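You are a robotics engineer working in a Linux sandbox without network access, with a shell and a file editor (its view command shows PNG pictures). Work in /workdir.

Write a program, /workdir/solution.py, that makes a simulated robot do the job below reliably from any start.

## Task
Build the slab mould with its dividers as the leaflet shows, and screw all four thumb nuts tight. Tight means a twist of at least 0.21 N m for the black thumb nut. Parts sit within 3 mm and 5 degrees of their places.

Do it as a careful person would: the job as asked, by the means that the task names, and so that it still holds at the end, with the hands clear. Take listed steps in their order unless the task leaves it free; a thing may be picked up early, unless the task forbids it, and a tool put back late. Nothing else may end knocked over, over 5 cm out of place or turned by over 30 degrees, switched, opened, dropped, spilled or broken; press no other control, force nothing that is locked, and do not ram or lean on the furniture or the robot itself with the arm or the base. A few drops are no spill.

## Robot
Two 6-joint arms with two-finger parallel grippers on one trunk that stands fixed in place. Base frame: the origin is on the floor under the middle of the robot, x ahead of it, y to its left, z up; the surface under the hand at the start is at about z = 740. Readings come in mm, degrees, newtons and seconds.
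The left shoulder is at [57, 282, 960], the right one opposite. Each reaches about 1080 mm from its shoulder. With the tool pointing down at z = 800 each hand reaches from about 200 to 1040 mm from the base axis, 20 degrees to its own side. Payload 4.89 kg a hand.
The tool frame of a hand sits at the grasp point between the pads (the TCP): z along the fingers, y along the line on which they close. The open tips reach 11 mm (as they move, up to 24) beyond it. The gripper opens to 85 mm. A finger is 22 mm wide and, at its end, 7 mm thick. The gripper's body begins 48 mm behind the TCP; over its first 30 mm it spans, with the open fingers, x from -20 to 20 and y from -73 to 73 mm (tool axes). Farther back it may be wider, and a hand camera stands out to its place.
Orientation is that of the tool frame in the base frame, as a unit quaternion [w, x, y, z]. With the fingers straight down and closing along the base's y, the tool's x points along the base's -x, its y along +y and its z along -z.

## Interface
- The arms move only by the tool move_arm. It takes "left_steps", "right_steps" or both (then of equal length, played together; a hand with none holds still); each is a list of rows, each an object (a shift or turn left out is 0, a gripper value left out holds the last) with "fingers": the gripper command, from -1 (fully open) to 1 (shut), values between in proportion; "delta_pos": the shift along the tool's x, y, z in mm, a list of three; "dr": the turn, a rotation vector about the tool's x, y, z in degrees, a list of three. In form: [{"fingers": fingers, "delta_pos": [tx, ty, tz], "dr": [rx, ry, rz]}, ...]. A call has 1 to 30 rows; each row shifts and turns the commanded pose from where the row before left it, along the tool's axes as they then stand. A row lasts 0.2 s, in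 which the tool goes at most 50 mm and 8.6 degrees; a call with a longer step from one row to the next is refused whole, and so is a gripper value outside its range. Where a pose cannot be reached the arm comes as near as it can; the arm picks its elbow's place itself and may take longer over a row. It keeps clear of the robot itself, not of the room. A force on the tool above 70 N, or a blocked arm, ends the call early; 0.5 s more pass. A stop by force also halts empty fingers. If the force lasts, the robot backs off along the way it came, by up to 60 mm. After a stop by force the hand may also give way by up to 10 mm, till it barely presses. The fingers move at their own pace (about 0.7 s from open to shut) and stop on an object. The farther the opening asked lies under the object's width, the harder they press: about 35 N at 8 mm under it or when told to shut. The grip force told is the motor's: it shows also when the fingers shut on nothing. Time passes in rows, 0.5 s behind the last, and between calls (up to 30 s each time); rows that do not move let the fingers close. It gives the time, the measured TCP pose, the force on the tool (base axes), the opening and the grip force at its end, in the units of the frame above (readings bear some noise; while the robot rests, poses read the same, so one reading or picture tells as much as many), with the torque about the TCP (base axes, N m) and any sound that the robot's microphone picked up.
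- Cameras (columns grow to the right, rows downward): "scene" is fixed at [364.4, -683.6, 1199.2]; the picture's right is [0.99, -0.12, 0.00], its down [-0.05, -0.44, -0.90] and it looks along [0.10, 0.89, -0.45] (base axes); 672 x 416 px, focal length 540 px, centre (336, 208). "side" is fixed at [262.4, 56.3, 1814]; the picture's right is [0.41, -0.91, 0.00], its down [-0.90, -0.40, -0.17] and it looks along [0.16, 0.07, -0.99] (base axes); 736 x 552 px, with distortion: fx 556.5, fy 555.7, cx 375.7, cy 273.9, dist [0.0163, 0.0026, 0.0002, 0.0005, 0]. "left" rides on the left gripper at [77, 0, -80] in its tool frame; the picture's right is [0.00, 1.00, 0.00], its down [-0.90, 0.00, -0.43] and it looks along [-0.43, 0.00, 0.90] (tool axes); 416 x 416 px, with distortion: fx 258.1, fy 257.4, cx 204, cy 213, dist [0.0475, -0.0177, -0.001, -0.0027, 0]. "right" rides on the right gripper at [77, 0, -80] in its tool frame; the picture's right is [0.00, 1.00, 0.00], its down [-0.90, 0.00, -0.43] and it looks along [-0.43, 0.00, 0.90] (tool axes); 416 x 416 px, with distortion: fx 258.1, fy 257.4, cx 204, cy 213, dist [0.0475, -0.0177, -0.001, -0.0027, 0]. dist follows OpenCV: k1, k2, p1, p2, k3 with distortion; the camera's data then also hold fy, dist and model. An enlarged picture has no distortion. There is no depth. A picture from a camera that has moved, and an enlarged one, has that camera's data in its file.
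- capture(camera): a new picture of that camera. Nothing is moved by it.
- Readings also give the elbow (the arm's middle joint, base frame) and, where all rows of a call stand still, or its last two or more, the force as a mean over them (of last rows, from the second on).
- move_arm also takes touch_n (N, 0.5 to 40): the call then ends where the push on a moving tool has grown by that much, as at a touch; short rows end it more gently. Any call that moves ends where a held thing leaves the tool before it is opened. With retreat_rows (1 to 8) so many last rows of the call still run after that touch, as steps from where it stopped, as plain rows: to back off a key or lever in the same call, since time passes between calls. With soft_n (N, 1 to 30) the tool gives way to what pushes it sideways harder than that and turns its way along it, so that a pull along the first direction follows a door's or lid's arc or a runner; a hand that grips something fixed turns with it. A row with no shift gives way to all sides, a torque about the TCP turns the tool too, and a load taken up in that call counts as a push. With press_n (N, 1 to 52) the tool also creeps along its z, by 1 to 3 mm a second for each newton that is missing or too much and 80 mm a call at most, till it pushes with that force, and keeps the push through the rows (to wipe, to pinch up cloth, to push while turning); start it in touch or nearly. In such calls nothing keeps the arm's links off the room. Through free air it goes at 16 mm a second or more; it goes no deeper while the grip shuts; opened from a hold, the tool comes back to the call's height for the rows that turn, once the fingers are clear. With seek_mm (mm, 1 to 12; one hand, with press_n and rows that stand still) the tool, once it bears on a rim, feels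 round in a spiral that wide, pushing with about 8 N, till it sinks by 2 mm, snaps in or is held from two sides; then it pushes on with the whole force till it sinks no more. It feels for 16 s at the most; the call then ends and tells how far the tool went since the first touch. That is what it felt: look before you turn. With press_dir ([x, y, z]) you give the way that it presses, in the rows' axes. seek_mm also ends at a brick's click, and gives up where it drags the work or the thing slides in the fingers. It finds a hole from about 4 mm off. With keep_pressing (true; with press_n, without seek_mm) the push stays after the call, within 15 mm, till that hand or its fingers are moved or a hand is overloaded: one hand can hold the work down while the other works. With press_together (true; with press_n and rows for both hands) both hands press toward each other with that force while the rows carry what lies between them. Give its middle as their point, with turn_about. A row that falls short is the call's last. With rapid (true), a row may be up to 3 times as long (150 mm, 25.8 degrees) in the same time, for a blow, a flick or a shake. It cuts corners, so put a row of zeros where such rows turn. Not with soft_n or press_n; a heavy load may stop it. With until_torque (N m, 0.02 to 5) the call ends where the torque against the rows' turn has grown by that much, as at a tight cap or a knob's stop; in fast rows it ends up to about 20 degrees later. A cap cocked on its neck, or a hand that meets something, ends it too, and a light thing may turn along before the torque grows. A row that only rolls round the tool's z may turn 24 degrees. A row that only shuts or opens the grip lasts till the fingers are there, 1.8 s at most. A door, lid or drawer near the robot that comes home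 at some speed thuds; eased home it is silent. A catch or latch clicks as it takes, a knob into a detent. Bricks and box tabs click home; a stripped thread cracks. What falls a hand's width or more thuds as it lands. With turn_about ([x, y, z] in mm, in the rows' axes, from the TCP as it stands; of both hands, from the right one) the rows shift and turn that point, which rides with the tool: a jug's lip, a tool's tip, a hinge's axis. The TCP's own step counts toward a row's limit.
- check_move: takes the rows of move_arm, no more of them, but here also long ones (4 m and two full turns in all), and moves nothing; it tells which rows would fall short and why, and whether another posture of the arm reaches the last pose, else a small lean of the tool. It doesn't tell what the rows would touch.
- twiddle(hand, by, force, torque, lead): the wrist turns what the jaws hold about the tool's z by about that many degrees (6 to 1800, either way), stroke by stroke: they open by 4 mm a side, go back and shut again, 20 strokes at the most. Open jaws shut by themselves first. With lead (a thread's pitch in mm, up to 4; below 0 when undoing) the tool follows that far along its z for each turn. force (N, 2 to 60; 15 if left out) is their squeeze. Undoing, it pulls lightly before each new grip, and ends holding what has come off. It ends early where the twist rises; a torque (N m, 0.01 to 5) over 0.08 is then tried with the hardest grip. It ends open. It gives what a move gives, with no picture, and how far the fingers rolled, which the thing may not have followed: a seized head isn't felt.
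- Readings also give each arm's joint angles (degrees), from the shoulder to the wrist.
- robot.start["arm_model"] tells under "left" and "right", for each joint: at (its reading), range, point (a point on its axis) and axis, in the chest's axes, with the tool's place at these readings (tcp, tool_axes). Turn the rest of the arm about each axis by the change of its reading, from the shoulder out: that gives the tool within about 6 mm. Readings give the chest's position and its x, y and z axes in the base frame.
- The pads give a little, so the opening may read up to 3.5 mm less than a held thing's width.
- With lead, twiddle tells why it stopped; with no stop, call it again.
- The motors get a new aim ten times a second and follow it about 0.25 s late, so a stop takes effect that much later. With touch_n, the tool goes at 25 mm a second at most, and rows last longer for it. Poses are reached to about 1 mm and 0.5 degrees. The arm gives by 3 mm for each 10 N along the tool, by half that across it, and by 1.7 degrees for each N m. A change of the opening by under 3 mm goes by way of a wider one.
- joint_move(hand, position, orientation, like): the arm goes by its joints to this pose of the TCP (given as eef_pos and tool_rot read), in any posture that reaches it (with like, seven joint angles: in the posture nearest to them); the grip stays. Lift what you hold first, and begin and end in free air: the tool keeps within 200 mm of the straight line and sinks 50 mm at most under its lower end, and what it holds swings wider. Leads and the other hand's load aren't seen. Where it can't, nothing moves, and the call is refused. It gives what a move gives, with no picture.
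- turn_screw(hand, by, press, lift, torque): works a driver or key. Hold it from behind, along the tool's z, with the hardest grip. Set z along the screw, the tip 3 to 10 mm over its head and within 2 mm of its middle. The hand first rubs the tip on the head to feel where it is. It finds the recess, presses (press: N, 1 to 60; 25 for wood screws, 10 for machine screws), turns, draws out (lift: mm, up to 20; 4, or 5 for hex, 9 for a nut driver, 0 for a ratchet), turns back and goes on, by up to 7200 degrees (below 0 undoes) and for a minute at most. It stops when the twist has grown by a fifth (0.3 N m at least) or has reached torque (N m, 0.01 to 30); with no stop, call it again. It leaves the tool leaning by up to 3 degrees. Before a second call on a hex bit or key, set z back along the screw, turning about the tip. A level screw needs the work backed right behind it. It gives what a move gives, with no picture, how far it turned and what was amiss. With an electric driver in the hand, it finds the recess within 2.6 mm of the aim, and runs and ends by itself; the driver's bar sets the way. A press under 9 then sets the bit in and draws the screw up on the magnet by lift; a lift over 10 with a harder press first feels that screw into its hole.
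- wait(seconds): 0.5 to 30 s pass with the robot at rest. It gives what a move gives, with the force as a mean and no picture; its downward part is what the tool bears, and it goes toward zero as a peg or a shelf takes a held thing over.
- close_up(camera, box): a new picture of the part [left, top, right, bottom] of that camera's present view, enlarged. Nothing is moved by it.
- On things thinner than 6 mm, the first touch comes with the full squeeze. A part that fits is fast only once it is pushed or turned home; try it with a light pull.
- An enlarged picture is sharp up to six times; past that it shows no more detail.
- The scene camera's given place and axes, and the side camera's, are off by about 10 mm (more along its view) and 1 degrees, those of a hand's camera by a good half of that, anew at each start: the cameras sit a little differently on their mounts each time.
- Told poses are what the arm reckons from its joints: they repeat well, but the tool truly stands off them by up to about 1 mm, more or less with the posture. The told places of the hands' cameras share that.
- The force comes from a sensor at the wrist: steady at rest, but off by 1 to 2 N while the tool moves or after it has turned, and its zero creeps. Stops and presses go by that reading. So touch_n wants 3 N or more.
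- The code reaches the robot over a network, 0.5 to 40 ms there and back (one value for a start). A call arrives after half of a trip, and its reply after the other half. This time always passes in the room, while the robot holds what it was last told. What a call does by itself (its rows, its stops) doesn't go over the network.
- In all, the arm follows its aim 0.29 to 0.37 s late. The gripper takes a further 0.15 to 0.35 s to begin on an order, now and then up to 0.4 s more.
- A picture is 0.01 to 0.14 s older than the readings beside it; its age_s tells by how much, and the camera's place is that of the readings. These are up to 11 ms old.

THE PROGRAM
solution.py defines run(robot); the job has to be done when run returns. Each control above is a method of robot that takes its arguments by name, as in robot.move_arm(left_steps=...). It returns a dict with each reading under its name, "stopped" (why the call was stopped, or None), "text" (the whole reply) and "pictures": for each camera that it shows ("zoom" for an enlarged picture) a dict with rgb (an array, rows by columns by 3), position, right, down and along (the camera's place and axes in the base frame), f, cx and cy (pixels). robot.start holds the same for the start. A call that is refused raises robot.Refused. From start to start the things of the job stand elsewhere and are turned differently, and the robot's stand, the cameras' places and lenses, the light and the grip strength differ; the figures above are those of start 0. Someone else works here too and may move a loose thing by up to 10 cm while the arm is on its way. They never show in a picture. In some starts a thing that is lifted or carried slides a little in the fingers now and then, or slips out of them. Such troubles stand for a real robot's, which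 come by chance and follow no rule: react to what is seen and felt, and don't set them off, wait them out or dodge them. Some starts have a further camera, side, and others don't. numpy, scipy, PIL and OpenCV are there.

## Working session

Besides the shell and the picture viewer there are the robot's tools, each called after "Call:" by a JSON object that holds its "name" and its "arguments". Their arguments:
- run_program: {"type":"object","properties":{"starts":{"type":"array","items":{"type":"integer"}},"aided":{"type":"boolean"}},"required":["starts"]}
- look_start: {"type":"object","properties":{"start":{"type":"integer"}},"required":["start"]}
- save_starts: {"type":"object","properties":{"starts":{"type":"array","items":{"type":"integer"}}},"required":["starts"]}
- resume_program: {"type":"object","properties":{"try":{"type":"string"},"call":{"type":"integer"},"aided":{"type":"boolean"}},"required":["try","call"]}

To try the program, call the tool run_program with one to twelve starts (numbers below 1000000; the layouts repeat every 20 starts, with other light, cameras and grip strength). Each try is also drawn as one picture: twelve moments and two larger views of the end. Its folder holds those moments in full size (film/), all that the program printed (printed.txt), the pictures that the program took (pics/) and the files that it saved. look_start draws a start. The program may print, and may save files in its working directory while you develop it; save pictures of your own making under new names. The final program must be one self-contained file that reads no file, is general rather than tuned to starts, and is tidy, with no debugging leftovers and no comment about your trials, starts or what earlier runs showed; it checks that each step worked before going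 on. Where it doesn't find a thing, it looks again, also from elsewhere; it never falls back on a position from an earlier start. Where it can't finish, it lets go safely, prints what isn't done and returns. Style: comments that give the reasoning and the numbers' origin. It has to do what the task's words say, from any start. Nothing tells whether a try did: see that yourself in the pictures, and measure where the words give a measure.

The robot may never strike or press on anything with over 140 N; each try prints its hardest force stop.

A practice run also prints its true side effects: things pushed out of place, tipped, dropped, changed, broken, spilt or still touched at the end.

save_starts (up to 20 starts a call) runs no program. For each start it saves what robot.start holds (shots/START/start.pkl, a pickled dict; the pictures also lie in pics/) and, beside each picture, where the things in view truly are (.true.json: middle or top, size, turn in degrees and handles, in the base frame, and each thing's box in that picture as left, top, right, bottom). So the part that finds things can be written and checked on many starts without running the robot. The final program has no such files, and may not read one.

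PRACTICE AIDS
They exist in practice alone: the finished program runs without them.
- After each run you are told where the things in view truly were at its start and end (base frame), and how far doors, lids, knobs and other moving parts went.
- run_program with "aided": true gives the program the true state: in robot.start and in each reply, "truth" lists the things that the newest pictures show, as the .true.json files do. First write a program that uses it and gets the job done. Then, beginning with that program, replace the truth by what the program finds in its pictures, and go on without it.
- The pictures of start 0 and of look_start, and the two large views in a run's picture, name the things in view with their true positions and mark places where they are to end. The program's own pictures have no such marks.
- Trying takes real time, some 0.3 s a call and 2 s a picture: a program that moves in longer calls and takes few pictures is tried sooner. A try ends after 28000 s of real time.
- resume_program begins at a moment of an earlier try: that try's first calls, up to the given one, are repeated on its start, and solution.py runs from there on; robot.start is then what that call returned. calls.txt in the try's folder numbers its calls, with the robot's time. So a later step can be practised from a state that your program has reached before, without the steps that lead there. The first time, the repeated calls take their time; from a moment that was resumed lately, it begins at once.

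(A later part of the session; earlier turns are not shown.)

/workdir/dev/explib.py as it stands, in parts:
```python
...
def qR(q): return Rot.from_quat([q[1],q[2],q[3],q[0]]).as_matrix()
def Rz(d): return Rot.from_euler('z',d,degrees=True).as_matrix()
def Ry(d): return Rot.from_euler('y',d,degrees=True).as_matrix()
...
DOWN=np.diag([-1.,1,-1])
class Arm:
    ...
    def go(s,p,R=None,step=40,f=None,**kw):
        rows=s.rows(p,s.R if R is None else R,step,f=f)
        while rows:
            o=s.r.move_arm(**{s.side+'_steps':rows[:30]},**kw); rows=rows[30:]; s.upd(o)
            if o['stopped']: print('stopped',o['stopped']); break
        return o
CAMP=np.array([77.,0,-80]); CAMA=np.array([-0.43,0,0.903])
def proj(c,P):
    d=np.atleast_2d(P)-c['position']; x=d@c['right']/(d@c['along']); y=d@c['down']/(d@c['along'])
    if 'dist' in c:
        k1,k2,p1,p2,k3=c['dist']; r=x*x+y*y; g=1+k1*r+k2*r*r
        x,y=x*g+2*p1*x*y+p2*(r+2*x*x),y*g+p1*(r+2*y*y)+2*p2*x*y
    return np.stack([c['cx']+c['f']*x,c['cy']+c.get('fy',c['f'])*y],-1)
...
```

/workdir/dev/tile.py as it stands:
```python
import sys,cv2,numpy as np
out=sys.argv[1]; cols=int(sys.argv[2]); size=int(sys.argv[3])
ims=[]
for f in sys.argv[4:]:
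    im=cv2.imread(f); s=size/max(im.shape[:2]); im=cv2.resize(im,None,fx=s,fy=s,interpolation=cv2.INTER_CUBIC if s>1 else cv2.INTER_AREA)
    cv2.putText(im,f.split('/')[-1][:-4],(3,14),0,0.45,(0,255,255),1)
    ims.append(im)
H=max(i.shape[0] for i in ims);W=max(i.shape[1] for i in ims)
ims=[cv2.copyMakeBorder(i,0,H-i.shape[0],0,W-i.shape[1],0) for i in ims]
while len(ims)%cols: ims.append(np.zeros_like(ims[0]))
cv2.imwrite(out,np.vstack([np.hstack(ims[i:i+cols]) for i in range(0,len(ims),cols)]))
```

```bash
cd /workdir; cat > dev/meas.py <<'E'
import pickle,sys,numpy as np,cv2
from scipy.spatial.transform import Rotation as Rot
log=pickle.load(open('runs/004_start0/log.pkl','rb'))
M={'left':np.array([-6.72,0.89,9.24,-0.33,0.34,-0.42]),'right':np.array([1.62,5.6,2.21,0.09,-0.13,-0.38])}
def rect(k,side,c,z,yaw,half,n=500):
    P,zm=log[k]; x=M[side]; R=np.stack([zm['right'],zm['down'],zm['along']],1); p=zm['position']+R@x[:3]; R=R@Rot.from_rotvec(x[3:],degrees=True).as_matrix()
    g=(np.arange(n)+.5)/n*2*half-half; U,V=np.meshgrid(g,g); a=np.radians(yaw)
    X=np.stack([c[0]+U*np.cos(a)+V*np.sin(a),c[1]+U*np.sin(a)-V*np.cos(a),U*0+z],-1)
    d=(X-p)@R; u=d[...,:2]/d[...,2:]*zm['f']+[zm['cx']-.5,zm['cy']-.5]
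    im=cv2.remap(zm['rgb'][...,::-1].copy(),u[...,0].astype('f4'),u[...,1].astype('f4'),cv2.INTER_CUBIC)
    return im,g
def edges(line,g):
    d=np.linalg.norm(np.gradient(cv2.GaussianBlur(line.astype('f4')[None],(0,0),1.5)[0],axis=0),axis=1)
    return [round(float(g[i]),2) for i in range(2,len(g)-2) if d[i]>max(3,0.12*d.max()) and d[i]>=d[i-1] and d[i]>d[i+1]]
def show(name,im,g,rows=(),cols=()):
    for r in rows:
        i=np.argmin(abs(g-r)); print(name,'row',r,edges(im[i-2:i+3].mean(0),g))
    for c in cols:
        i=np.argmin(abs(g-c)); print(name,'col',c,edges(im[:,i-2:i+3].mean(1),g))
    return im
o=[]
o.append(show('lw+',*rect(1,'left',[560,464],785,0,30),rows=(0,-7.5),cols=(-6,9,18)))
o.append(show('lw-',*rect(2,'left',[314,464],785,0,30),rows=(0,-7.5),cols=(6,-9,-18)))
o.append(show('sw',*rect(4,'left',[477,352],785,6,45),rows=(-6,-5),cols=(0,27,-27)))
o.append(show('bat',*rect(5,'left',[353.5,278],754,91,25),rows=(0,),cols=(0,1,-12)))
o.append(show('nut',*rect(6,'left',[306,79],758,0,20),rows=(0,),cols=(0,)))
o.append(show('stud',*rect(7,'left',[438.5,297.5],824,0,12),rows=(0,),cols=(0,)))
o.append(show('sd',*rect(11,'right',[530,-137],815,0,45),rows=(0,),cols=(0,)))
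o.append(show('ld',*rect(12,'right',[560,-209],815,0,45),rows=(0,),cols=(0,)))
im,g=rect(10,'right',[478,-155],815,0,130,n=1300); show('rack',im,g,rows=(54,90,18,-18),cols=(0,))
cv2.imwrite('view/a.png',cv2.resize(np.vstack([np.hstack(o[:4]),np.hstack(o[4:])]),None,fx=0.7,fy=0.7,interpolation=cv2.INTER_AREA))
E
python3 dev/meas.py
```

```text
lw+ row 0 [-22.14, 3.54, 4.74, 11.1, 13.38, 22.5]
lw+ row -7.5 [-22.26, -16.14, -15.3, 0.06, 22.02, 22.5]
lw+ col -6 [-22.62, -4.74, 10.26]
lw+ col 9 [-22.86, -9.78, -4.62, -1.86, 4.74, 10.14]
lw+ col 18 [-22.86, -9.78, 10.02]
lw- row 0 [-23.94, -15.06, -11.94, -5.46, 25.38]
lw- row -7.5 [-23.94, -1.86, 11.82, 14.34, 25.38]
lw- col 6 [-23.1, -4.74, 10.14]
lw- col -9 [-22.98, -9.66, -4.38, -2.22, 4.74, 10.26]
lw- col -18 [-22.86, -9.54, 10.26]
sw row -6 [-40.59, -30.87, -25.11, 23.13, 28.35, 44.55]
sw row -5 [-40.59, -30.87, -25.29, 23.31, 25.11, 28.35, 44.37]
sw col 0 [-36.99, -34.47, -6.39, 8.37, 33.03, 35.01]
sw col 27 [-34.29, -29.61, -5.67, -2.61, 8.37, 36.45, 38.25]
sw col -27 [-39.69, -4.59, -2.25, 8.55, 29.79, 31.77]
bat row 0 [-4.15, -3.45, 4.85, 5.95, 14.05, 22.35]
bat col 0 [-14.85, -14.35, -6.05, -5.45, -4.95, 3.45, 12.35, 13.05]
bat col 1 [-14.75, -14.35, -6.15, -4.95, 3.45, 4.05, 12.45, 13.05]
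bat col -12 [-14.85, -14.35, 12.45, 12.95, 14.25]
nut row 0 [-16.52, -15.64, -6.52, -5.8, 2.12, 11.24, 12.04]
nut col 0 [-17.56, -13.56, -13.16, -3.64, -2.52, 3.88, 13.32, 13.88]
stud row 0 [-8.18, -4.39, -3.48, 2.52, 3.48]
stud col 0 [-9.62, -9.24, -3.77, -2.86, 3.0, 3.96]
sd row 0 [-39.87, 24.57, 25.83]
sd col 0 [-38.97, -35.19, -3.87, -3.15, 0.81, 24.03, 32.67, 36.63, 43.11]
ld row 0 [-39.87, -20.25, -14.67, -13.59, 27.45, 28.71]
ld col 0 [-2.43, 1.71, 24.21, 27.99, 33.39, 37.35, 42.93]
rack row 54 [-121.7, -110.1, -69.9, -67.1, -62.9, -26.1, -24.1, -19.5, 17.7, 19.3, 23.7, 62.7, 66.9, 68.9, 109.7]
rack row 90 [-121.5, -110.1, -69.7, -67.5, -62.7, -25.9, -24.3, -19.1, 18.1, 24.3, 62.1, 67.3, 109.5]
rack row 18 [-121.9, -77.3, 75.9, 77.3]
rack row -18 [-122.3, -77.5, 76.3, 77.1]
rack col 0 [-128.3, -92.7, -88.7, -56.7, -55.7, -52.9, -43.7, -21.1, -17.1, -14.3, 11.9, 14.7, 19.1, 45.7, 47.1, 50.9, 54.9, 80.5, 86.9, 90.9, 125.1]
```

View /workdir/view/a.png

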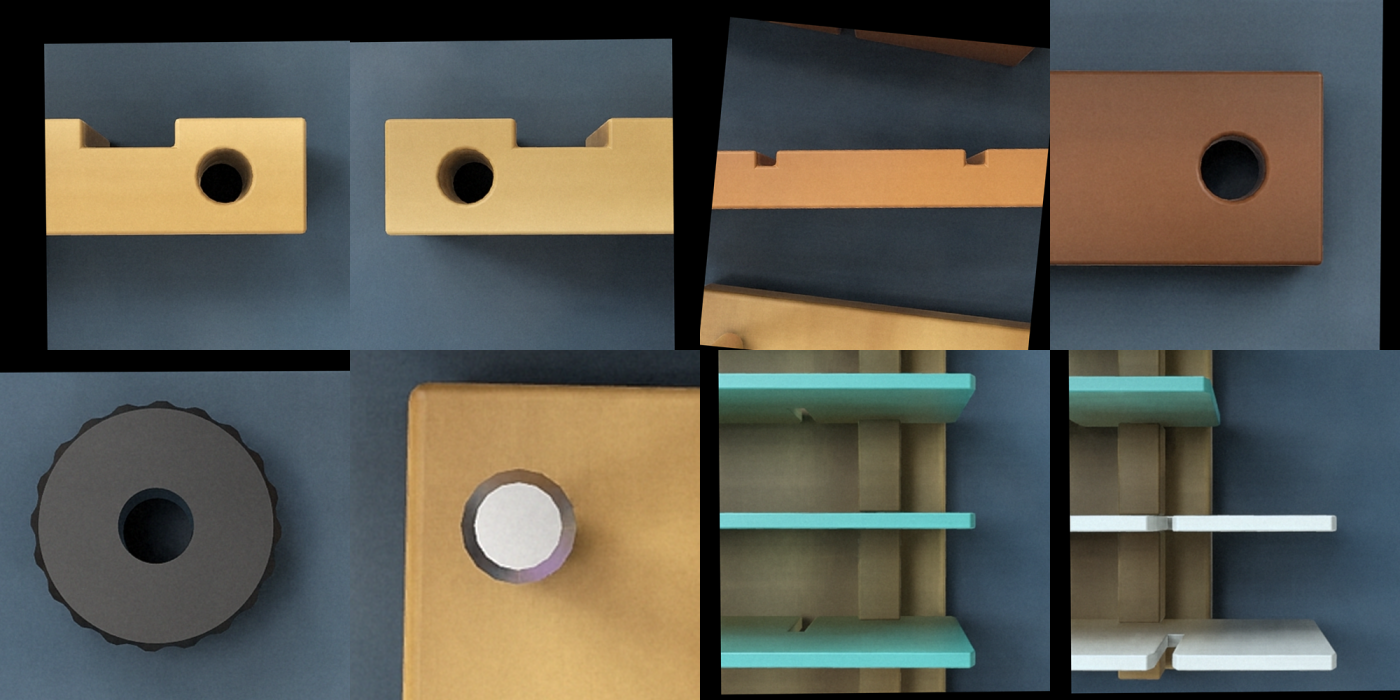

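```bash
cd /workdir
cat dev/explib.py > solution.py; cat >> solution.py <<'E'
def run(robot):
    L=Arm(robot,'left'); R=Arm(robot,'right')
    Rt=Ry(12)@DOWN
    log=[]
    def view(arm,x,y):
        arm.go(np.array([x,y,1160])-Rt@CAMP,Rt,step=50)
        z=robot.close_up(camera=arm.side,box=[0,0,416,416])
        log.append((arm.side,z['pictures']['zoom'],z.get('truth')))
    for x,y in ((620,-130),(620,-400),(370,-130),(370,-400)): view(R,x,y)
    for x,y in ((620,330),(620,80),(370,80),(370,330),(400,580),(640,580)): view(L,x,y)
    pickle.dump(log,open('log.pkl','wb'))
E
python3 - <<'E'
import pickle,numpy as np,sys,json,glob
sys.path.insert(0,'dev')
from explib import *
np.set_printoptions(precision=3,suppress=True,linewidth=200)
sizes=set()
for s in range(20):
    st=pickle.load(open(f'shots/{s}/start.pkl','rb'))
    for f in glob.glob(f'shots/{s}/pics/*.true.json'):
        for t in json.load(open(f))['things']: sizes.add((t['name'],tuple(t['size']),tuple(t['foot_top_z'])))
    if s%3==0:
      for h in('left','right'):
        c=st['pictures'][h]; R=qR(st[h+'_tool_rot'])
        print(s,h,R.T@(c['position']-st[h+'_eef_pos']),R.T@c['along'],c['f'],c['cx'],c['cy'],c['rgb'].shape,st['arm_model'][h]['point'][0])
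print(sizes)
E
```

```text
0 left [ 77.3    -0.114 -79.6  ] [-0.43   0.003  0.903] 258.1 204.0 213.0 (416, 416, 3) [60.0, 420.0, 0.0]
0 right [ 77.3   0.1 -80.3] [-0.43   0.002  0.903] 258.1 204.0 213.0 (416, 416, 3) [60.0, -420.0, 0.0]
3 left [ 77.141  -0.1   -79.654] [-0.43  -0.     0.903] 258.1 204.0 213.0 (416, 416, 3) [60.0, 420.0, 0.0]
3 right [ 77.24    0.1   -80.255] [-0.43  -0.     0.903] 258.1 204.0 213.0 (416, 416, 3) [60.0, -420.0, 0.0]
6 left [ 79.9  -0.6 -77.9] [-0.432 -0.001  0.902] 258.1 204.0 213.0 (416, 416, 3) [60.0, 420.0, 0.0]
6 right [ 76.7  -0.3 -80.2] [-0.431 -0.001  0.902] 258.1 204.0 213.0 (416, 416, 3) [60.0, -420.0, 0.0]
9 left [ 76.841  -0.341 -79.655] [-0.429 -0.001  0.903] 258.1 204.0 213.0 (416, 416, 3) [60.0, 420.0, 0.0]
9 right [ 77.1  -0.5 -80.8] [-0.43  -0.     0.903] 258.1 204.0 213.0 (416, 416, 3) [60.0, -420.0, 0.0]
12 left [ 76.341   0.1   -79.553] [-0.43  -0.001  0.903] 258.1 204.0 213.0 (416, 416, 3) [60.0, 420.0, 0.0]
12 right [ 76.4  -0.3 -80.6] [-0.431 -0.     0.902] 258.1 204.0 213.0 (416, 416, 3) [60.0, -420.0, 0.0]
15 left [ 76.442   0.4   -79.253] [-0.429 -0.     0.903] 258.1 204.0 213.0 (416, 416, 3) [60.0, 420.0, 0.0]
15 right [ 76.5   0.1 -80.6] [-0.43   0.001  0.903] 258.1 204.0 213.0 (416, 416, 3) [60.0, -420.0, 0.0]
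18 left [ 77.4  -0.5 -79.7] [-0.432 -0.     0.902] 258.1 204.0 213.0 (416, 416, 3) [60.0, 420.0, 0.0]
18 right [ 77.4  -0.3 -80.7] [-0.431 -0.001  0.902] 258.1 204.0 213.0 (416, 416, 3) [60.0, -420.0, 0.0]
{('long mould wall', (292.0, 20.0, 45.0), (740.0, 785.0)), ('long divider', (223.0, 4.0, 62.0), (752.0, 814.0)), ('black thumb nut', (29.0, 29.0, 18.0), (740.0, 758.0)), ('mould base', (296.0, 204.0, 84.0), (740.0, 824.0)), ('short mould wall', (15.0, 167.0, 45.0), (740.0, 785.0)), ('dark batten', (28.0, 204.0, 14.0), (740.0, 754.0)), ('short divider', (157.0, 4.0, 62.0), (752.0, 814.0))}
```

Call:
{"name": "run_program", "arguments": {"starts": [2,7,9,10], "aided": true}}

```text
start 2: the program ran to its end; ended at 20 s after 20 calls; force stops 0; side effects: none; picture: runs/008_start2/film.png
truly, at the start (base frame, mm): mould base middle [633.0, 91.0, 782.0], turned -99.0 degrees; long mould wall middle [697.0, 396.0, 762.0], turned 179.0 degrees; short mould wall middle [612.0, 304.0, 762.0], turned -86.0 degrees; long divider middle [648.0, -265.0, 783.0], turned -7.0 degrees; dark batten middle [469.0, 195.0, 747.0], turned -4.0 degrees; long mould wall middle [712.0, 520.0, 762.0], turned -9.0 degrees; short mould wall middle [465.0, 449.0, 762.0], turned 160.0 degrees; long divider middle [644.0, -301.0, 783.0], turned -7.0 degrees; dark batten middle [411.0, 236.0, 747.0], turned 179.0 degrees; short divider middle [665.0, -122.0, 783.0], turned -7.0 degrees; short divider middle [661.0, -158.0, 783.0], turned -7.0 degrees; short divider middle [657.0, -194.0, 783.0], turned -7.0 degrees; short divider middle [653.0, -229.0, 783.0], turned -7.0 degrees; black thumb nut middle [450.0, -150.0, 749.0], turned 72.0 degrees; black thumb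 nut middle [426.0, -88.0, 749.0], turned -149.0 degrees; black thumb nut middle [428.0, -7.0, 749.0], turned 115.0 degrees
truly, at the end (base frame, mm): mould base middle [633.0, 91.0, 782.0], turned -99.0 degrees; long mould wall middle [697.0, 396.0, 762.0], turned 179.0 degrees; short mould wall middle [612.0, 304.0, 762.0], turned -86.0 degrees; long divider middle [648.0, -265.0, 783.0], turned -7.0 degrees; dark batten middle [469.0, 195.0, 747.0], turned -4.0 degrees; long mould wall middle [712.0, 520.0, 762.0], turned -9.0 degrees; short mould wall middle [465.0, 449.0, 762.0], turned 160.0 degrees; long divider middle [644.0, -301.0, 783.0], turned -7.0 degrees; dark batten middle [411.0, 236.0, 747.0], turned 179.0 degrees; short divider middle [665.0, -122.0, 783.0], turned -7.0 degrees; short divider middle [661.0, -158.0, 783.0], turned -7.0 degrees; short divider middle [657.0, -194.0, 783.0], turned -7.0 degrees; short divider middle [653.0, -229.0, 783.0], turned -7.0 degrees; black thumb nut middle [450.0, -150.0, 749.0], turned 72.0 degrees; black thumb nut middle [426.0, -88.0, 749.0], turned -149.0 degrees; black thumb nut middle [428.0, -7.0, 749.0], turned 115.0 degrees

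start 7: the program ran to its end; ended at 21 s after 20 calls; force stops 0; side effects: none; picture: runs/008_start7/film.png
truly, at the start (base frame, mm): mould base middle [470.0, 131.0, 782.0], turned -83.0 degrees; long mould wall middle [407.0, 518.0, 762.0], turned 175.0 degrees; short mould wall middle [493.0, 383.0, 762.0], turned -88.0 degrees; long divider middle [517.0, -220.0, 783.0], turned -6.0 degrees; dark batten middle [313.0, 316.0, 747.0], turned -4.0 degrees; long mould wall middle [413.0, 459.0, 762.0], turned 0.0 degrees; short mould wall middle [452.0, 316.0, 762.0], turned -92.0 degrees; long divider middle [513.0, -256.0, 783.0], turned -6.0 degrees; dark batten middle [241.0, 227.0, 747.0], turned -5.0 degrees; short divider middle [531.0, -77.0, 783.0], turned -6.0 degrees; short divider middle [528.0, -112.0, 783.0], turned -6.0 degrees; short divider middle [524.0, -148.0, 783.0], turned -6.0 degrees; short divider middle [520.0, -184.0, 783.0], turned -6.0 degrees; black thumb nut middle [322.0, -124.0, 749.0], turned 151.0 degrees; black thumb nut middle [325.0, -201.0, 749.0], turned -126.0 degrees; black thumb nut middle [311.0, 72.0, 749.0], turned 76.0 degrees
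truly, at the end (base frame, mm): mould base middle [470.0, 131.0, 782.0], turned -83.0 degrees; long mould wall middle [407.0, 518.0, 762.0], turned 175.0 degrees; short mould wall middle [493.0, 383.0, 762.0], turned -88.0 degrees; long divider middle [517.0, -220.0, 783.0], turned -6.0 degrees; dark batten middle [313.0, 316.0, 747.0], turned -4.0 degrees; long mould wall middle [413.0, 459.0, 762.0], turned 0.0 degrees; short mould wall middle [452.0, 316.0, 762.0], turned -92.0 degrees; long divider middle [513.0, -256.0, 783.0], turned -6.0 degrees; dark batten middle [241.0, 227.0, 747.0], turned -5.0 degrees; short divider middle [531.0, -77.0, 783.0], turned -6.0 degrees; short divider middle [528.0, -112.0, 783.0], turned -6.0 degrees; short divider middle [524.0, -148.0, 783.0], turned -6.0 degrees; short divider middle [520.0, -184.0, 783.0], turned -6.0 degrees; black thumb nut middle [322.0, -124.0, 749.0], turned 151.0 degrees; black thumb nut middle [325.0, -201.0, 749.0], turned -126.0 degrees; black thumb nut middle [311.0, 72.0, 749.0], turned 76.0 degrees

start 9: the program ran to its end; ended at 23 s after 20 calls; force stops 0; side effects: none; picture: runs/008_start9/film.png
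truly, at the start (base frame, mm): mould base middle [560.0, -21.0, 782.0], turned -89.0 degrees; long mould wall middle [519.0, 428.0, 762.0], turned 179.0 degrees; short mould wall middle [603.0, 369.0, 762.0], turned 100.0 degrees; long divider middle [548.0, -404.0, 783.0], turned 0.0 degrees; dark batten middle [376.0, 39.0, 747.0], turned 0.0 degrees; long mould wall middle [562.0, 273.0, 762.0], turned -161.0 degrees; short mould wall middle [497.0, 174.0, 762.0], turned -94.0 degrees; long divider middle [548.0, -440.0, 783.0], turned 0.0 degrees; dark batten middle [303.0, 55.0, 747.0], turned 8.0 degrees; short divider middle [548.0, -260.0, 783.0], turned 0.0 degrees; short divider middle [548.0, -296.0, 783.0], turned 0.0 degrees; short divider middle [548.0, -332.0, 783.0], turned 0.0 degrees; short divider middle [548.0, -368.0, 783.0], turned 0.0 degrees; black thumb nut middle [372.0, -123.0, 749.0], turned -70.0 degrees; black thumb nut middle [427.0, -234.0, 749.0], turned 27.0 degrees; black thumb nut middle [314.0, -164.0, 749.0], turned 164.0 degrees
truly, at the end (base frame, mm): mould base middle [560.0, -21.0, 782.0], turned -89.0 degrees; long mould wall middle [519.0, 428.0, 762.0], turned 179.0 degrees; short mould wall middle [603.0, 369.0, 762.0], turned 100.0 degrees; long divider middle [548.0, -404.0, 783.0], turned 0.0 degrees; dark batten middle [376.0, 39.0, 747.0], turned 0.0 degrees; long mould wall middle [562.0, 273.0, 762.0], turned -161.0 degrees; short mould wall middle [497.0, 174.0, 762.0], turned -94.0 degrees; long divider middle [548.0, -440.0, 783.0], turned 0.0 degrees; dark batten middle [303.0, 55.0, 747.0], turned 8.0 degrees; short divider middle [548.0, -260.0, 783.0], turned 0.0 degrees; short divider middle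 [548.0, -296.0, 783.0], turned 0.0 degrees; short divider middle [548.0, -332.0, 783.0], turned 0.0 degrees; short divider middle [548.0, -368.0, 783.0], turned 0.0 degrees; black thumb nut middle [372.0, -123.0, 749.0], turned -70.0 degrees; black thumb nut middle [427.0, -234.0, 749.0], turned 27.0 degrees; black thumb nut middle [314.0, -164.0, 749.0], turned 164.0 degrees
stopped stopped in row 4 (left hand): the arm was blocked; the commanded pose is now the measured one

start 10: the program ran to its end; ended at 21 s after 20 calls; force stops 0; side effects: none; picture: runs/008_start10/film.png
truly, at the start (base frame, mm): mould base middle [590.0, 181.0, 782.0], turned -85.0 degrees; long mould wall middle [513.0, 555.0, 762.0], turned -1.0 degrees; short mould wall middle [495.0, 657.0, 762.0], turned -129.0 degrees; long divider middle [614.0, -155.0, 783.0], turned 1.0 degrees; dark batten middle [414.0, 197.0, 747.0], turned -4.0 degrees; long mould wall middle [537.0, 478.0, 762.0], turned -16.0 degrees; short mould wall middle [606.0, 386.0, 762.0], turned -92.0 degrees; long divider middle [615.0, -191.0, 783.0], turned 1.0 degrees; dark batten middle [351.0, 278.0, 747.0], turned -1.0 degrees; short divider middle [613.0, -11.0, 783.0], turned 1.0 degrees; short divider middle [613.0, -47.0, 783.0], turned 1.0 degrees; short divider middle [614.0, -83.0, 783.0], turned 1.0 degrees; short divider middle [614.0, -119.0, 783.0], turned 1.0 degrees; black thumb nut middle [341.0, -24.0, 749.0], turned -71.0 degrees; black thumb nut middle [327.0, 109.0, 749.0], turned 8.0 degrees; black thumb nut middle [480.0, -18.0, 749.0], turned 167.0 degrees
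truly, at the end (base frame, mm): mould base middle [590.0, 181.0, 782.0], turned -85.0 degrees; long mould wall middle [513.0, 555.0, 762.0], turned -1.0 degrees; short mould wall middle [495.0, 657.0, 762.0], turned -129.0 degrees; long divider middle [614.0, -155.0, 783.0], turned 1.0 degrees; dark batten middle [414.0, 197.0, 747.0], turned -4.0 degrees; long mould wall middle [537.0, 478.0, 762.0], turned -16.0 degrees; short mould wall middle [606.0, 386.0, 762.0], turned -92.0 degrees; long divider middle [615.0, -191.0, 783.0], turned 1.0 degrees; dark batten middle [351.0, 278.0, 747.0], turned -1.0 degrees; short divider middle [613.0, -11.0, 783.0], turned 1.0 degrees; short divider middle [613.0, -47.0, 783.0], turned 1.0 degrees; short divider middle [614.0, -83.0, 783.0], turned 1.0 degrees; short divider middle [614.0, -119.0, 783.0], turned 1.0 degrees; black thumb nut middle [341.0, -24.0, 749.0], turned -71.0 degrees; black thumb nut middle [327.0, 109.0, 749.0], turned 8.0 degrees; black thumb nut middle [480.0, -18.0, 749.0], turned 167.0 degrees
```

```bash
ls /workdir/runs
```

```text
002_start0
003_start0
004_start0
005_start0
006_start0
007_start0
008_start10
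008_start2
008_start7
008_start9
```

```bash
cd /workdir; for d in runs/008*; do stat -c '%n %y' $d/solution.py $d/log.pkl | cut -c1-70; done; cat runs/008_start9/calls.txt | tr '\n' ';'; python3 - <<'E'
import pickle
for s,z,t in pickle.load(open('runs/008_start9/log.pkl','rb')): print(s,z['position'],z['along'])
E
python3 dev/tile.py view/a.png 5 330 runs/008_start9/pics/*zoom.png
```

```text
runs/008_start10/solution.py 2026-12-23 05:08:36.518473297 +0000
runs/008_start10/log.pkl 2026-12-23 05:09:11.937121500 +0000
runs/008_start2/solution.py 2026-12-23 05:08:33.563888009 +0000
runs/008_start2/log.pkl 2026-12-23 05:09:10.261121500 +0000
runs/008_start7/solution.py 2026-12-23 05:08:35.662895072 +0000
runs/008_start7/log.pkl 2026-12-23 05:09:12.329121500 +0000
runs/008_start9/solution.py 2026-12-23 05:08:37.424119486 +0000
runs/008_start9/log.pkl 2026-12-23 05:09:15.069121500 +0000
1 2.4 s move_arm;2 2.4 s close_up;3 5.1 s move_arm;4 5.2 s close_up;5 8.3 s move_arm;6 8.4 s close_up;7 10.2 s move_arm;8 10.3 s close_up;9 12.2 s move_arm;10 12.2 s close_up;11 14.9 s move_arm;12 14.9 s close_up;13 17.7 s move_arm;14 17.7 s close_up;15 19.8 s move_arm;16 19.8 s close_up;17 21.7 s move_arm;18 21.8 s close_up;19 23.0 s move_arm;20 23.0 s close_up;right [ 619.1 -130.6 1160.7] [ 0.2321 -0.0019 -0.9727]
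right [ 620.2 -400.8 1160.4] [ 2.328e-01 -6.000e-04 -9.725e-01]
right [ 371.8 -130.7 1161.1] [ 2.326e-01 -4.000e-04 -9.726e-01]
right [ 368.6 -401.  1160.9] [ 0.2335  0.003  -0.9724]
left [ 619.7  330.4 1159.6] [ 0.2336 -0.0026 -0.9724]
left [ 621.4   80.3 1158.5] [ 2.339e-01 -6.000e-04 -9.722e-01]
left [ 370.8   76.5 1160.9] [ 0.2307  0.0044 -0.973 ]
left [ 371.   328.6 1159. ] [ 2.316e-01  1.000e-04 -9.728e-01]
left [ 401.   580.8 1159.4] [ 0.2307 -0.0039 -0.973 ]
left [ 480.   577.8 1161.7] [ 0.2255  0.0053 -0.9742]
```

View /workdir/view/a.png

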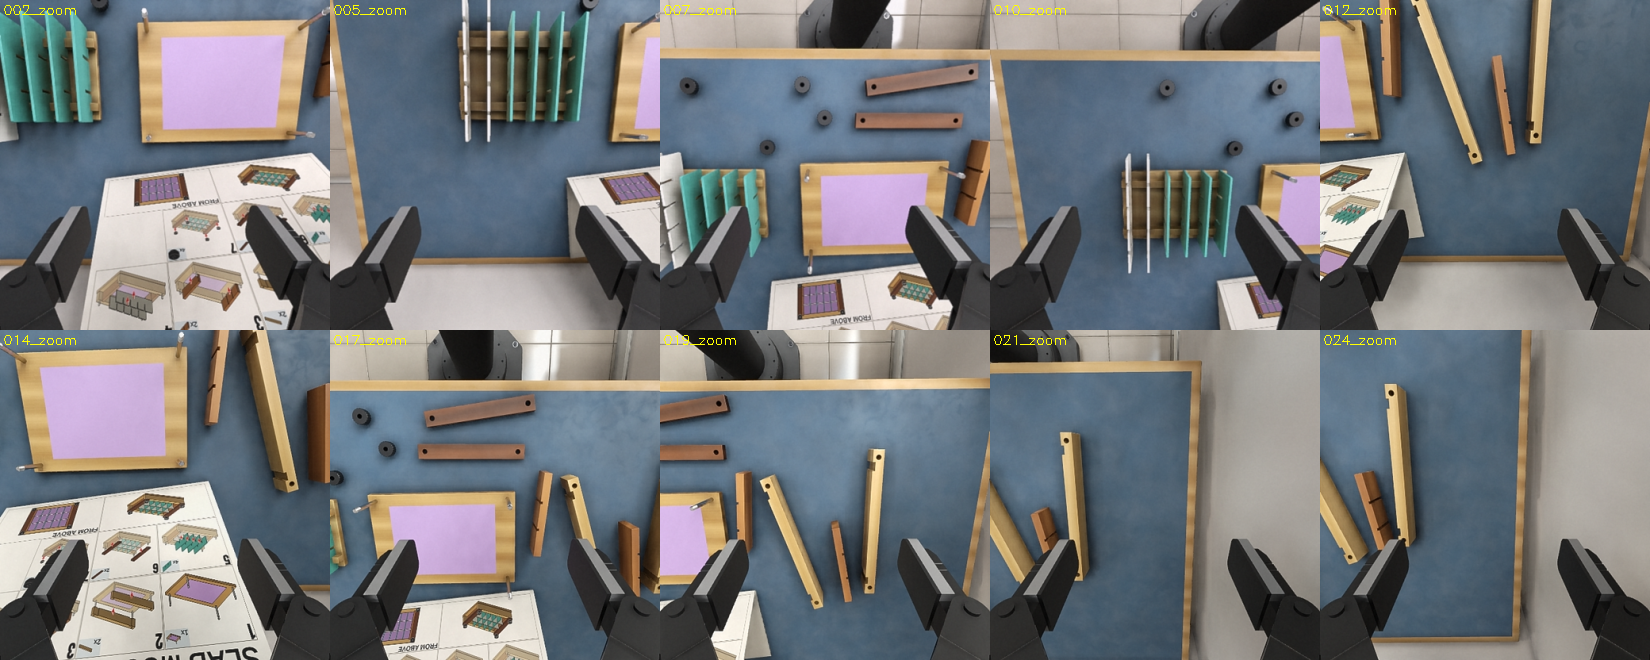

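View /workdir/runs/008_start9/film.png

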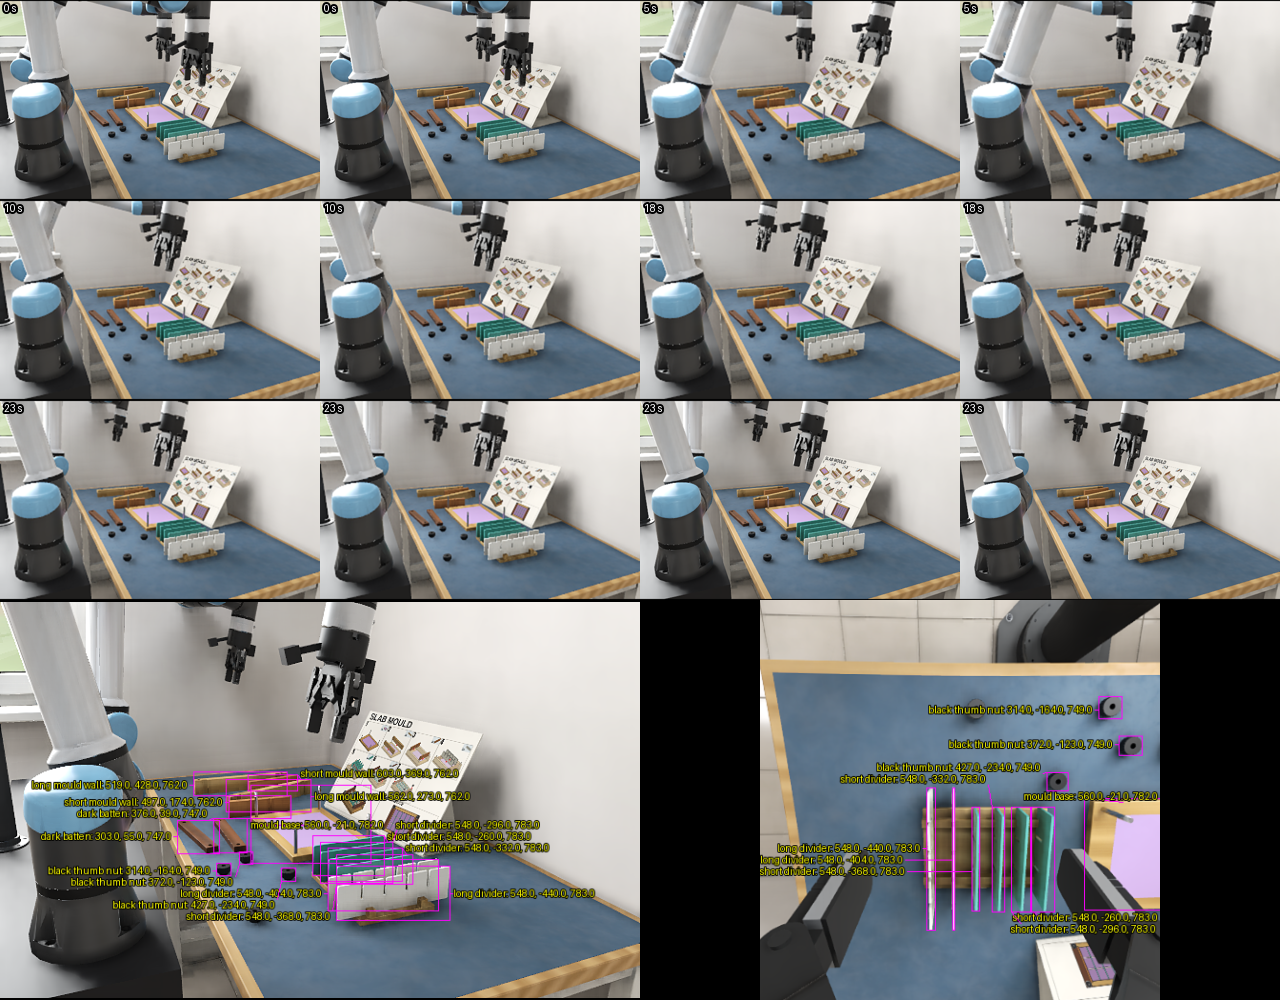

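```bash
cd /workdir
cat > dev/cols.py <<'E'
import pickle,numpy as np,sys,json,glob,cv2
sys.path.insert(0,'dev')
from explib import *
from collections import defaultdict
np.set_printoptions(precision=2,suppress=True,linewidth=200)
def col(c,P):
    u=proj(c,P); ok=(u[:,0]>3)&(u[:,0]<412)&(u[:,1]>3)&(u[:,1]<245)
    if ok.sum()<3: return None
    u=u[ok].astype(int); return np.median(c['rgb'][u[:,1],u[:,0]],0)
def things(c,T):
    out=defaultdict(list)
    for t in T:
        n=t['name']; C=np.array(t['centre']); s=t['size']; R=Rz(t['yaw']); top=t['foot_top_z'][1]
        g=np.linspace(-.35,.35,15)
        if n=='mould base':
            for nm,P in(('liner',[[x*200,0,0] for x in g]),('base',[[e*128,x*150,0] for x in g for e in(-1,1)])):
                P=np.array(P)@R.T+C; P[:,2]=757; v=col(c,P)
                if v is not None: out[nm].append(v)
            continue
        if 'divider' in n: continue
        P=np.array([[x*s[0],0,0] if s[0]>s[1] else [0,x*s[1],0] for x in g]) if 'nut' not in n else np.array([[9*np.cos(a),9*np.sin(a),0] for a in range(12)])
        P=P@R.T+C; P[:,2]=top; v=col(c,P)
        if v is not None: out[n].append(v)
    im=c['rgb'][:245].reshape(-1,3).astype(float); m=(im[:,2]>im[:,0]*1.2)&(im[:,2]>im[:,1])
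    out['table'].append(np.median(im[m],0))
    return out
for s in (2,7,9,10):
    log=pickle.load(open(f'runs/008_start{s}/log.pkl','rb'))
    T=list({(t['name'],tuple(t['centre'])):t for f in glob.glob(f'shots/{s}/pics/*.true.json') for t in json.load(open(f))['things']}.values())
    for side in('left','right'):
        A=defaultdict(list)
        for sd,z,_ in log:
            if sd==side:
                for k,v in things(z,T).items(): A[k]+=v
        print(s,side,' | '.join(f"{k[:7]} {np.median(v,0).astype(int)}" for k,v in sorted(A.items())),'tableG',[int(v[1]) for v in A['table']])
for s in range(20):
    st=pickle.load(open(f'shots/{s}/start.pkl','rb'))
    T=list({(t['name'],tuple(t['centre'])):t for f in glob.glob(f'shots/{s}/pics/*.true.json') for t in json.load(open(f))['things']}.values())
    print(s,' '.join(f"{side[0]}:{k} {np.median(v,0).astype(int)}" for side in('left','right') for k,v in things(st['pictures'][side],T).items() if k in('table','liner')))
E
python3 dev/cols.py
```

```text
2 left base [212 169 100] | black t [61 58 56] | dark ba [147  95  66] | liner [217 180 219] | long mo [209 170 104] | short m [197 138  86] | table [ 86 102 112] tableG [99, 101, 110, 103, 107, 90]
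2 right base [226 184 117] | black t [90 92 95] | dark ba [155 104  84] | liner [232 192 231] | table [ 98 114 126] tableG [114, 114, 115, 115]
7 left base [197 148  95] | black t [63 58 57] | dark ba [120  81  67] | liner [200 157 201] | long mo [201 156 104] | short m [192 131  80] | table [72 83 95] tableG [75, 74, 101, 89, 90, 77]
7 right base [188 162 108] | black t [49 54 61] | liner [193 171 223] | table [ 74  97 117] tableG [91, 90, 104, 104]
9 left base [204 168 107] | black t [66 67 69] | dark ba [141 104  80] | liner [207 178 222] | long mo [223 192 134] | short m [207 156 100] | table [ 83 103 121] tableG [92, 98, 126, 123, 104, 103]
9 right base [217 182 131] | black t [86 86 89] | dark ba [153 116 100] | liner [215 183 233] | short m [211 154  97] | table [ 86 106 126] tableG [103, 103, 121, 109]
10 left base [194 144  84] | black t [75 78 79] | dark ba [129  87  63] | liner [193 152 192] | long mo [199 155  99] | short m [101  71  61] | table [ 79  92 103] tableG [73, 89, 103, 104, 95, 78]
10 right base [210 168 111] | black t [92 92 96] | dark ba [124  86  67] | liner [219 181 232] | table [ 85 102 119] tableG [100, 98, 104, 110]
0 l:table [70 85 97] r:liner [184 168 224] r:table [ 75 101 122]
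1 l:liner [200 169 215] l:table [ 77  94 107] r:table [ 70  88 102]
2 l:liner [210 172 211] l:table [77 91 98] r:liner [207 170 206] r:table [ 95 112 123]
3 l:liner [197 168 218] l:table [56 72 83] r:table [ 71  89 100]
4 l:liner [194 170 217] l:table [ 82 102 118] r:liner [217 182 225] r:table [ 94 114 131]
5 l:liner [177 149 200] l:table [ 65  85 104] r:table [ 70  90 109]
6 l:liner [217 179 231] l:table [ 79  92 108] r:liner [185 154 199] r:table [ 80  97 115]
7 l:table [62 71 81] r:table [ 74  97 116]
8 l:liner [144 124 164] l:table [46 61 72] r:table [ 79 101 118]
9 l:liner [195 166 210] l:table [64 80 93] r:table [ 85 105 125]
10 l:liner [207 164 206] l:table [68 78 88] r:liner [205 168 217] r:table [ 84 100 117]
11 l:liner [246 209 255] l:table [109 130 153] r:liner [227 202 255] r:table [ 93 118 144]
12 l:liner [212 172 217] l:table [ 79  93 106] r:table [ 79  97 115]
13 l:liner [187 161 215] l:table [55 72 87] r:liner [172 145 192] r:table [62 82 98]
14 l:liner [203 171 208] l:table [74 89 99] r:table [ 88 108 121]
15 l:liner [211 178 232] l:table [ 72  90 105] r:table [ 77  95 109]
16 l:liner [172 144 190] l:table [57 73 88] r:table [ 78 100 119]
17 l:table [66 77 85] r:table [ 75  92 103]
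18 l:liner [199 167 218] l:table [60 75 88] r:liner [188 163 208] r:table [ 66  87 103]
19 l:liner [207 170 213] l:table [ 74  89 100] r:table [ 70  89 102]
```

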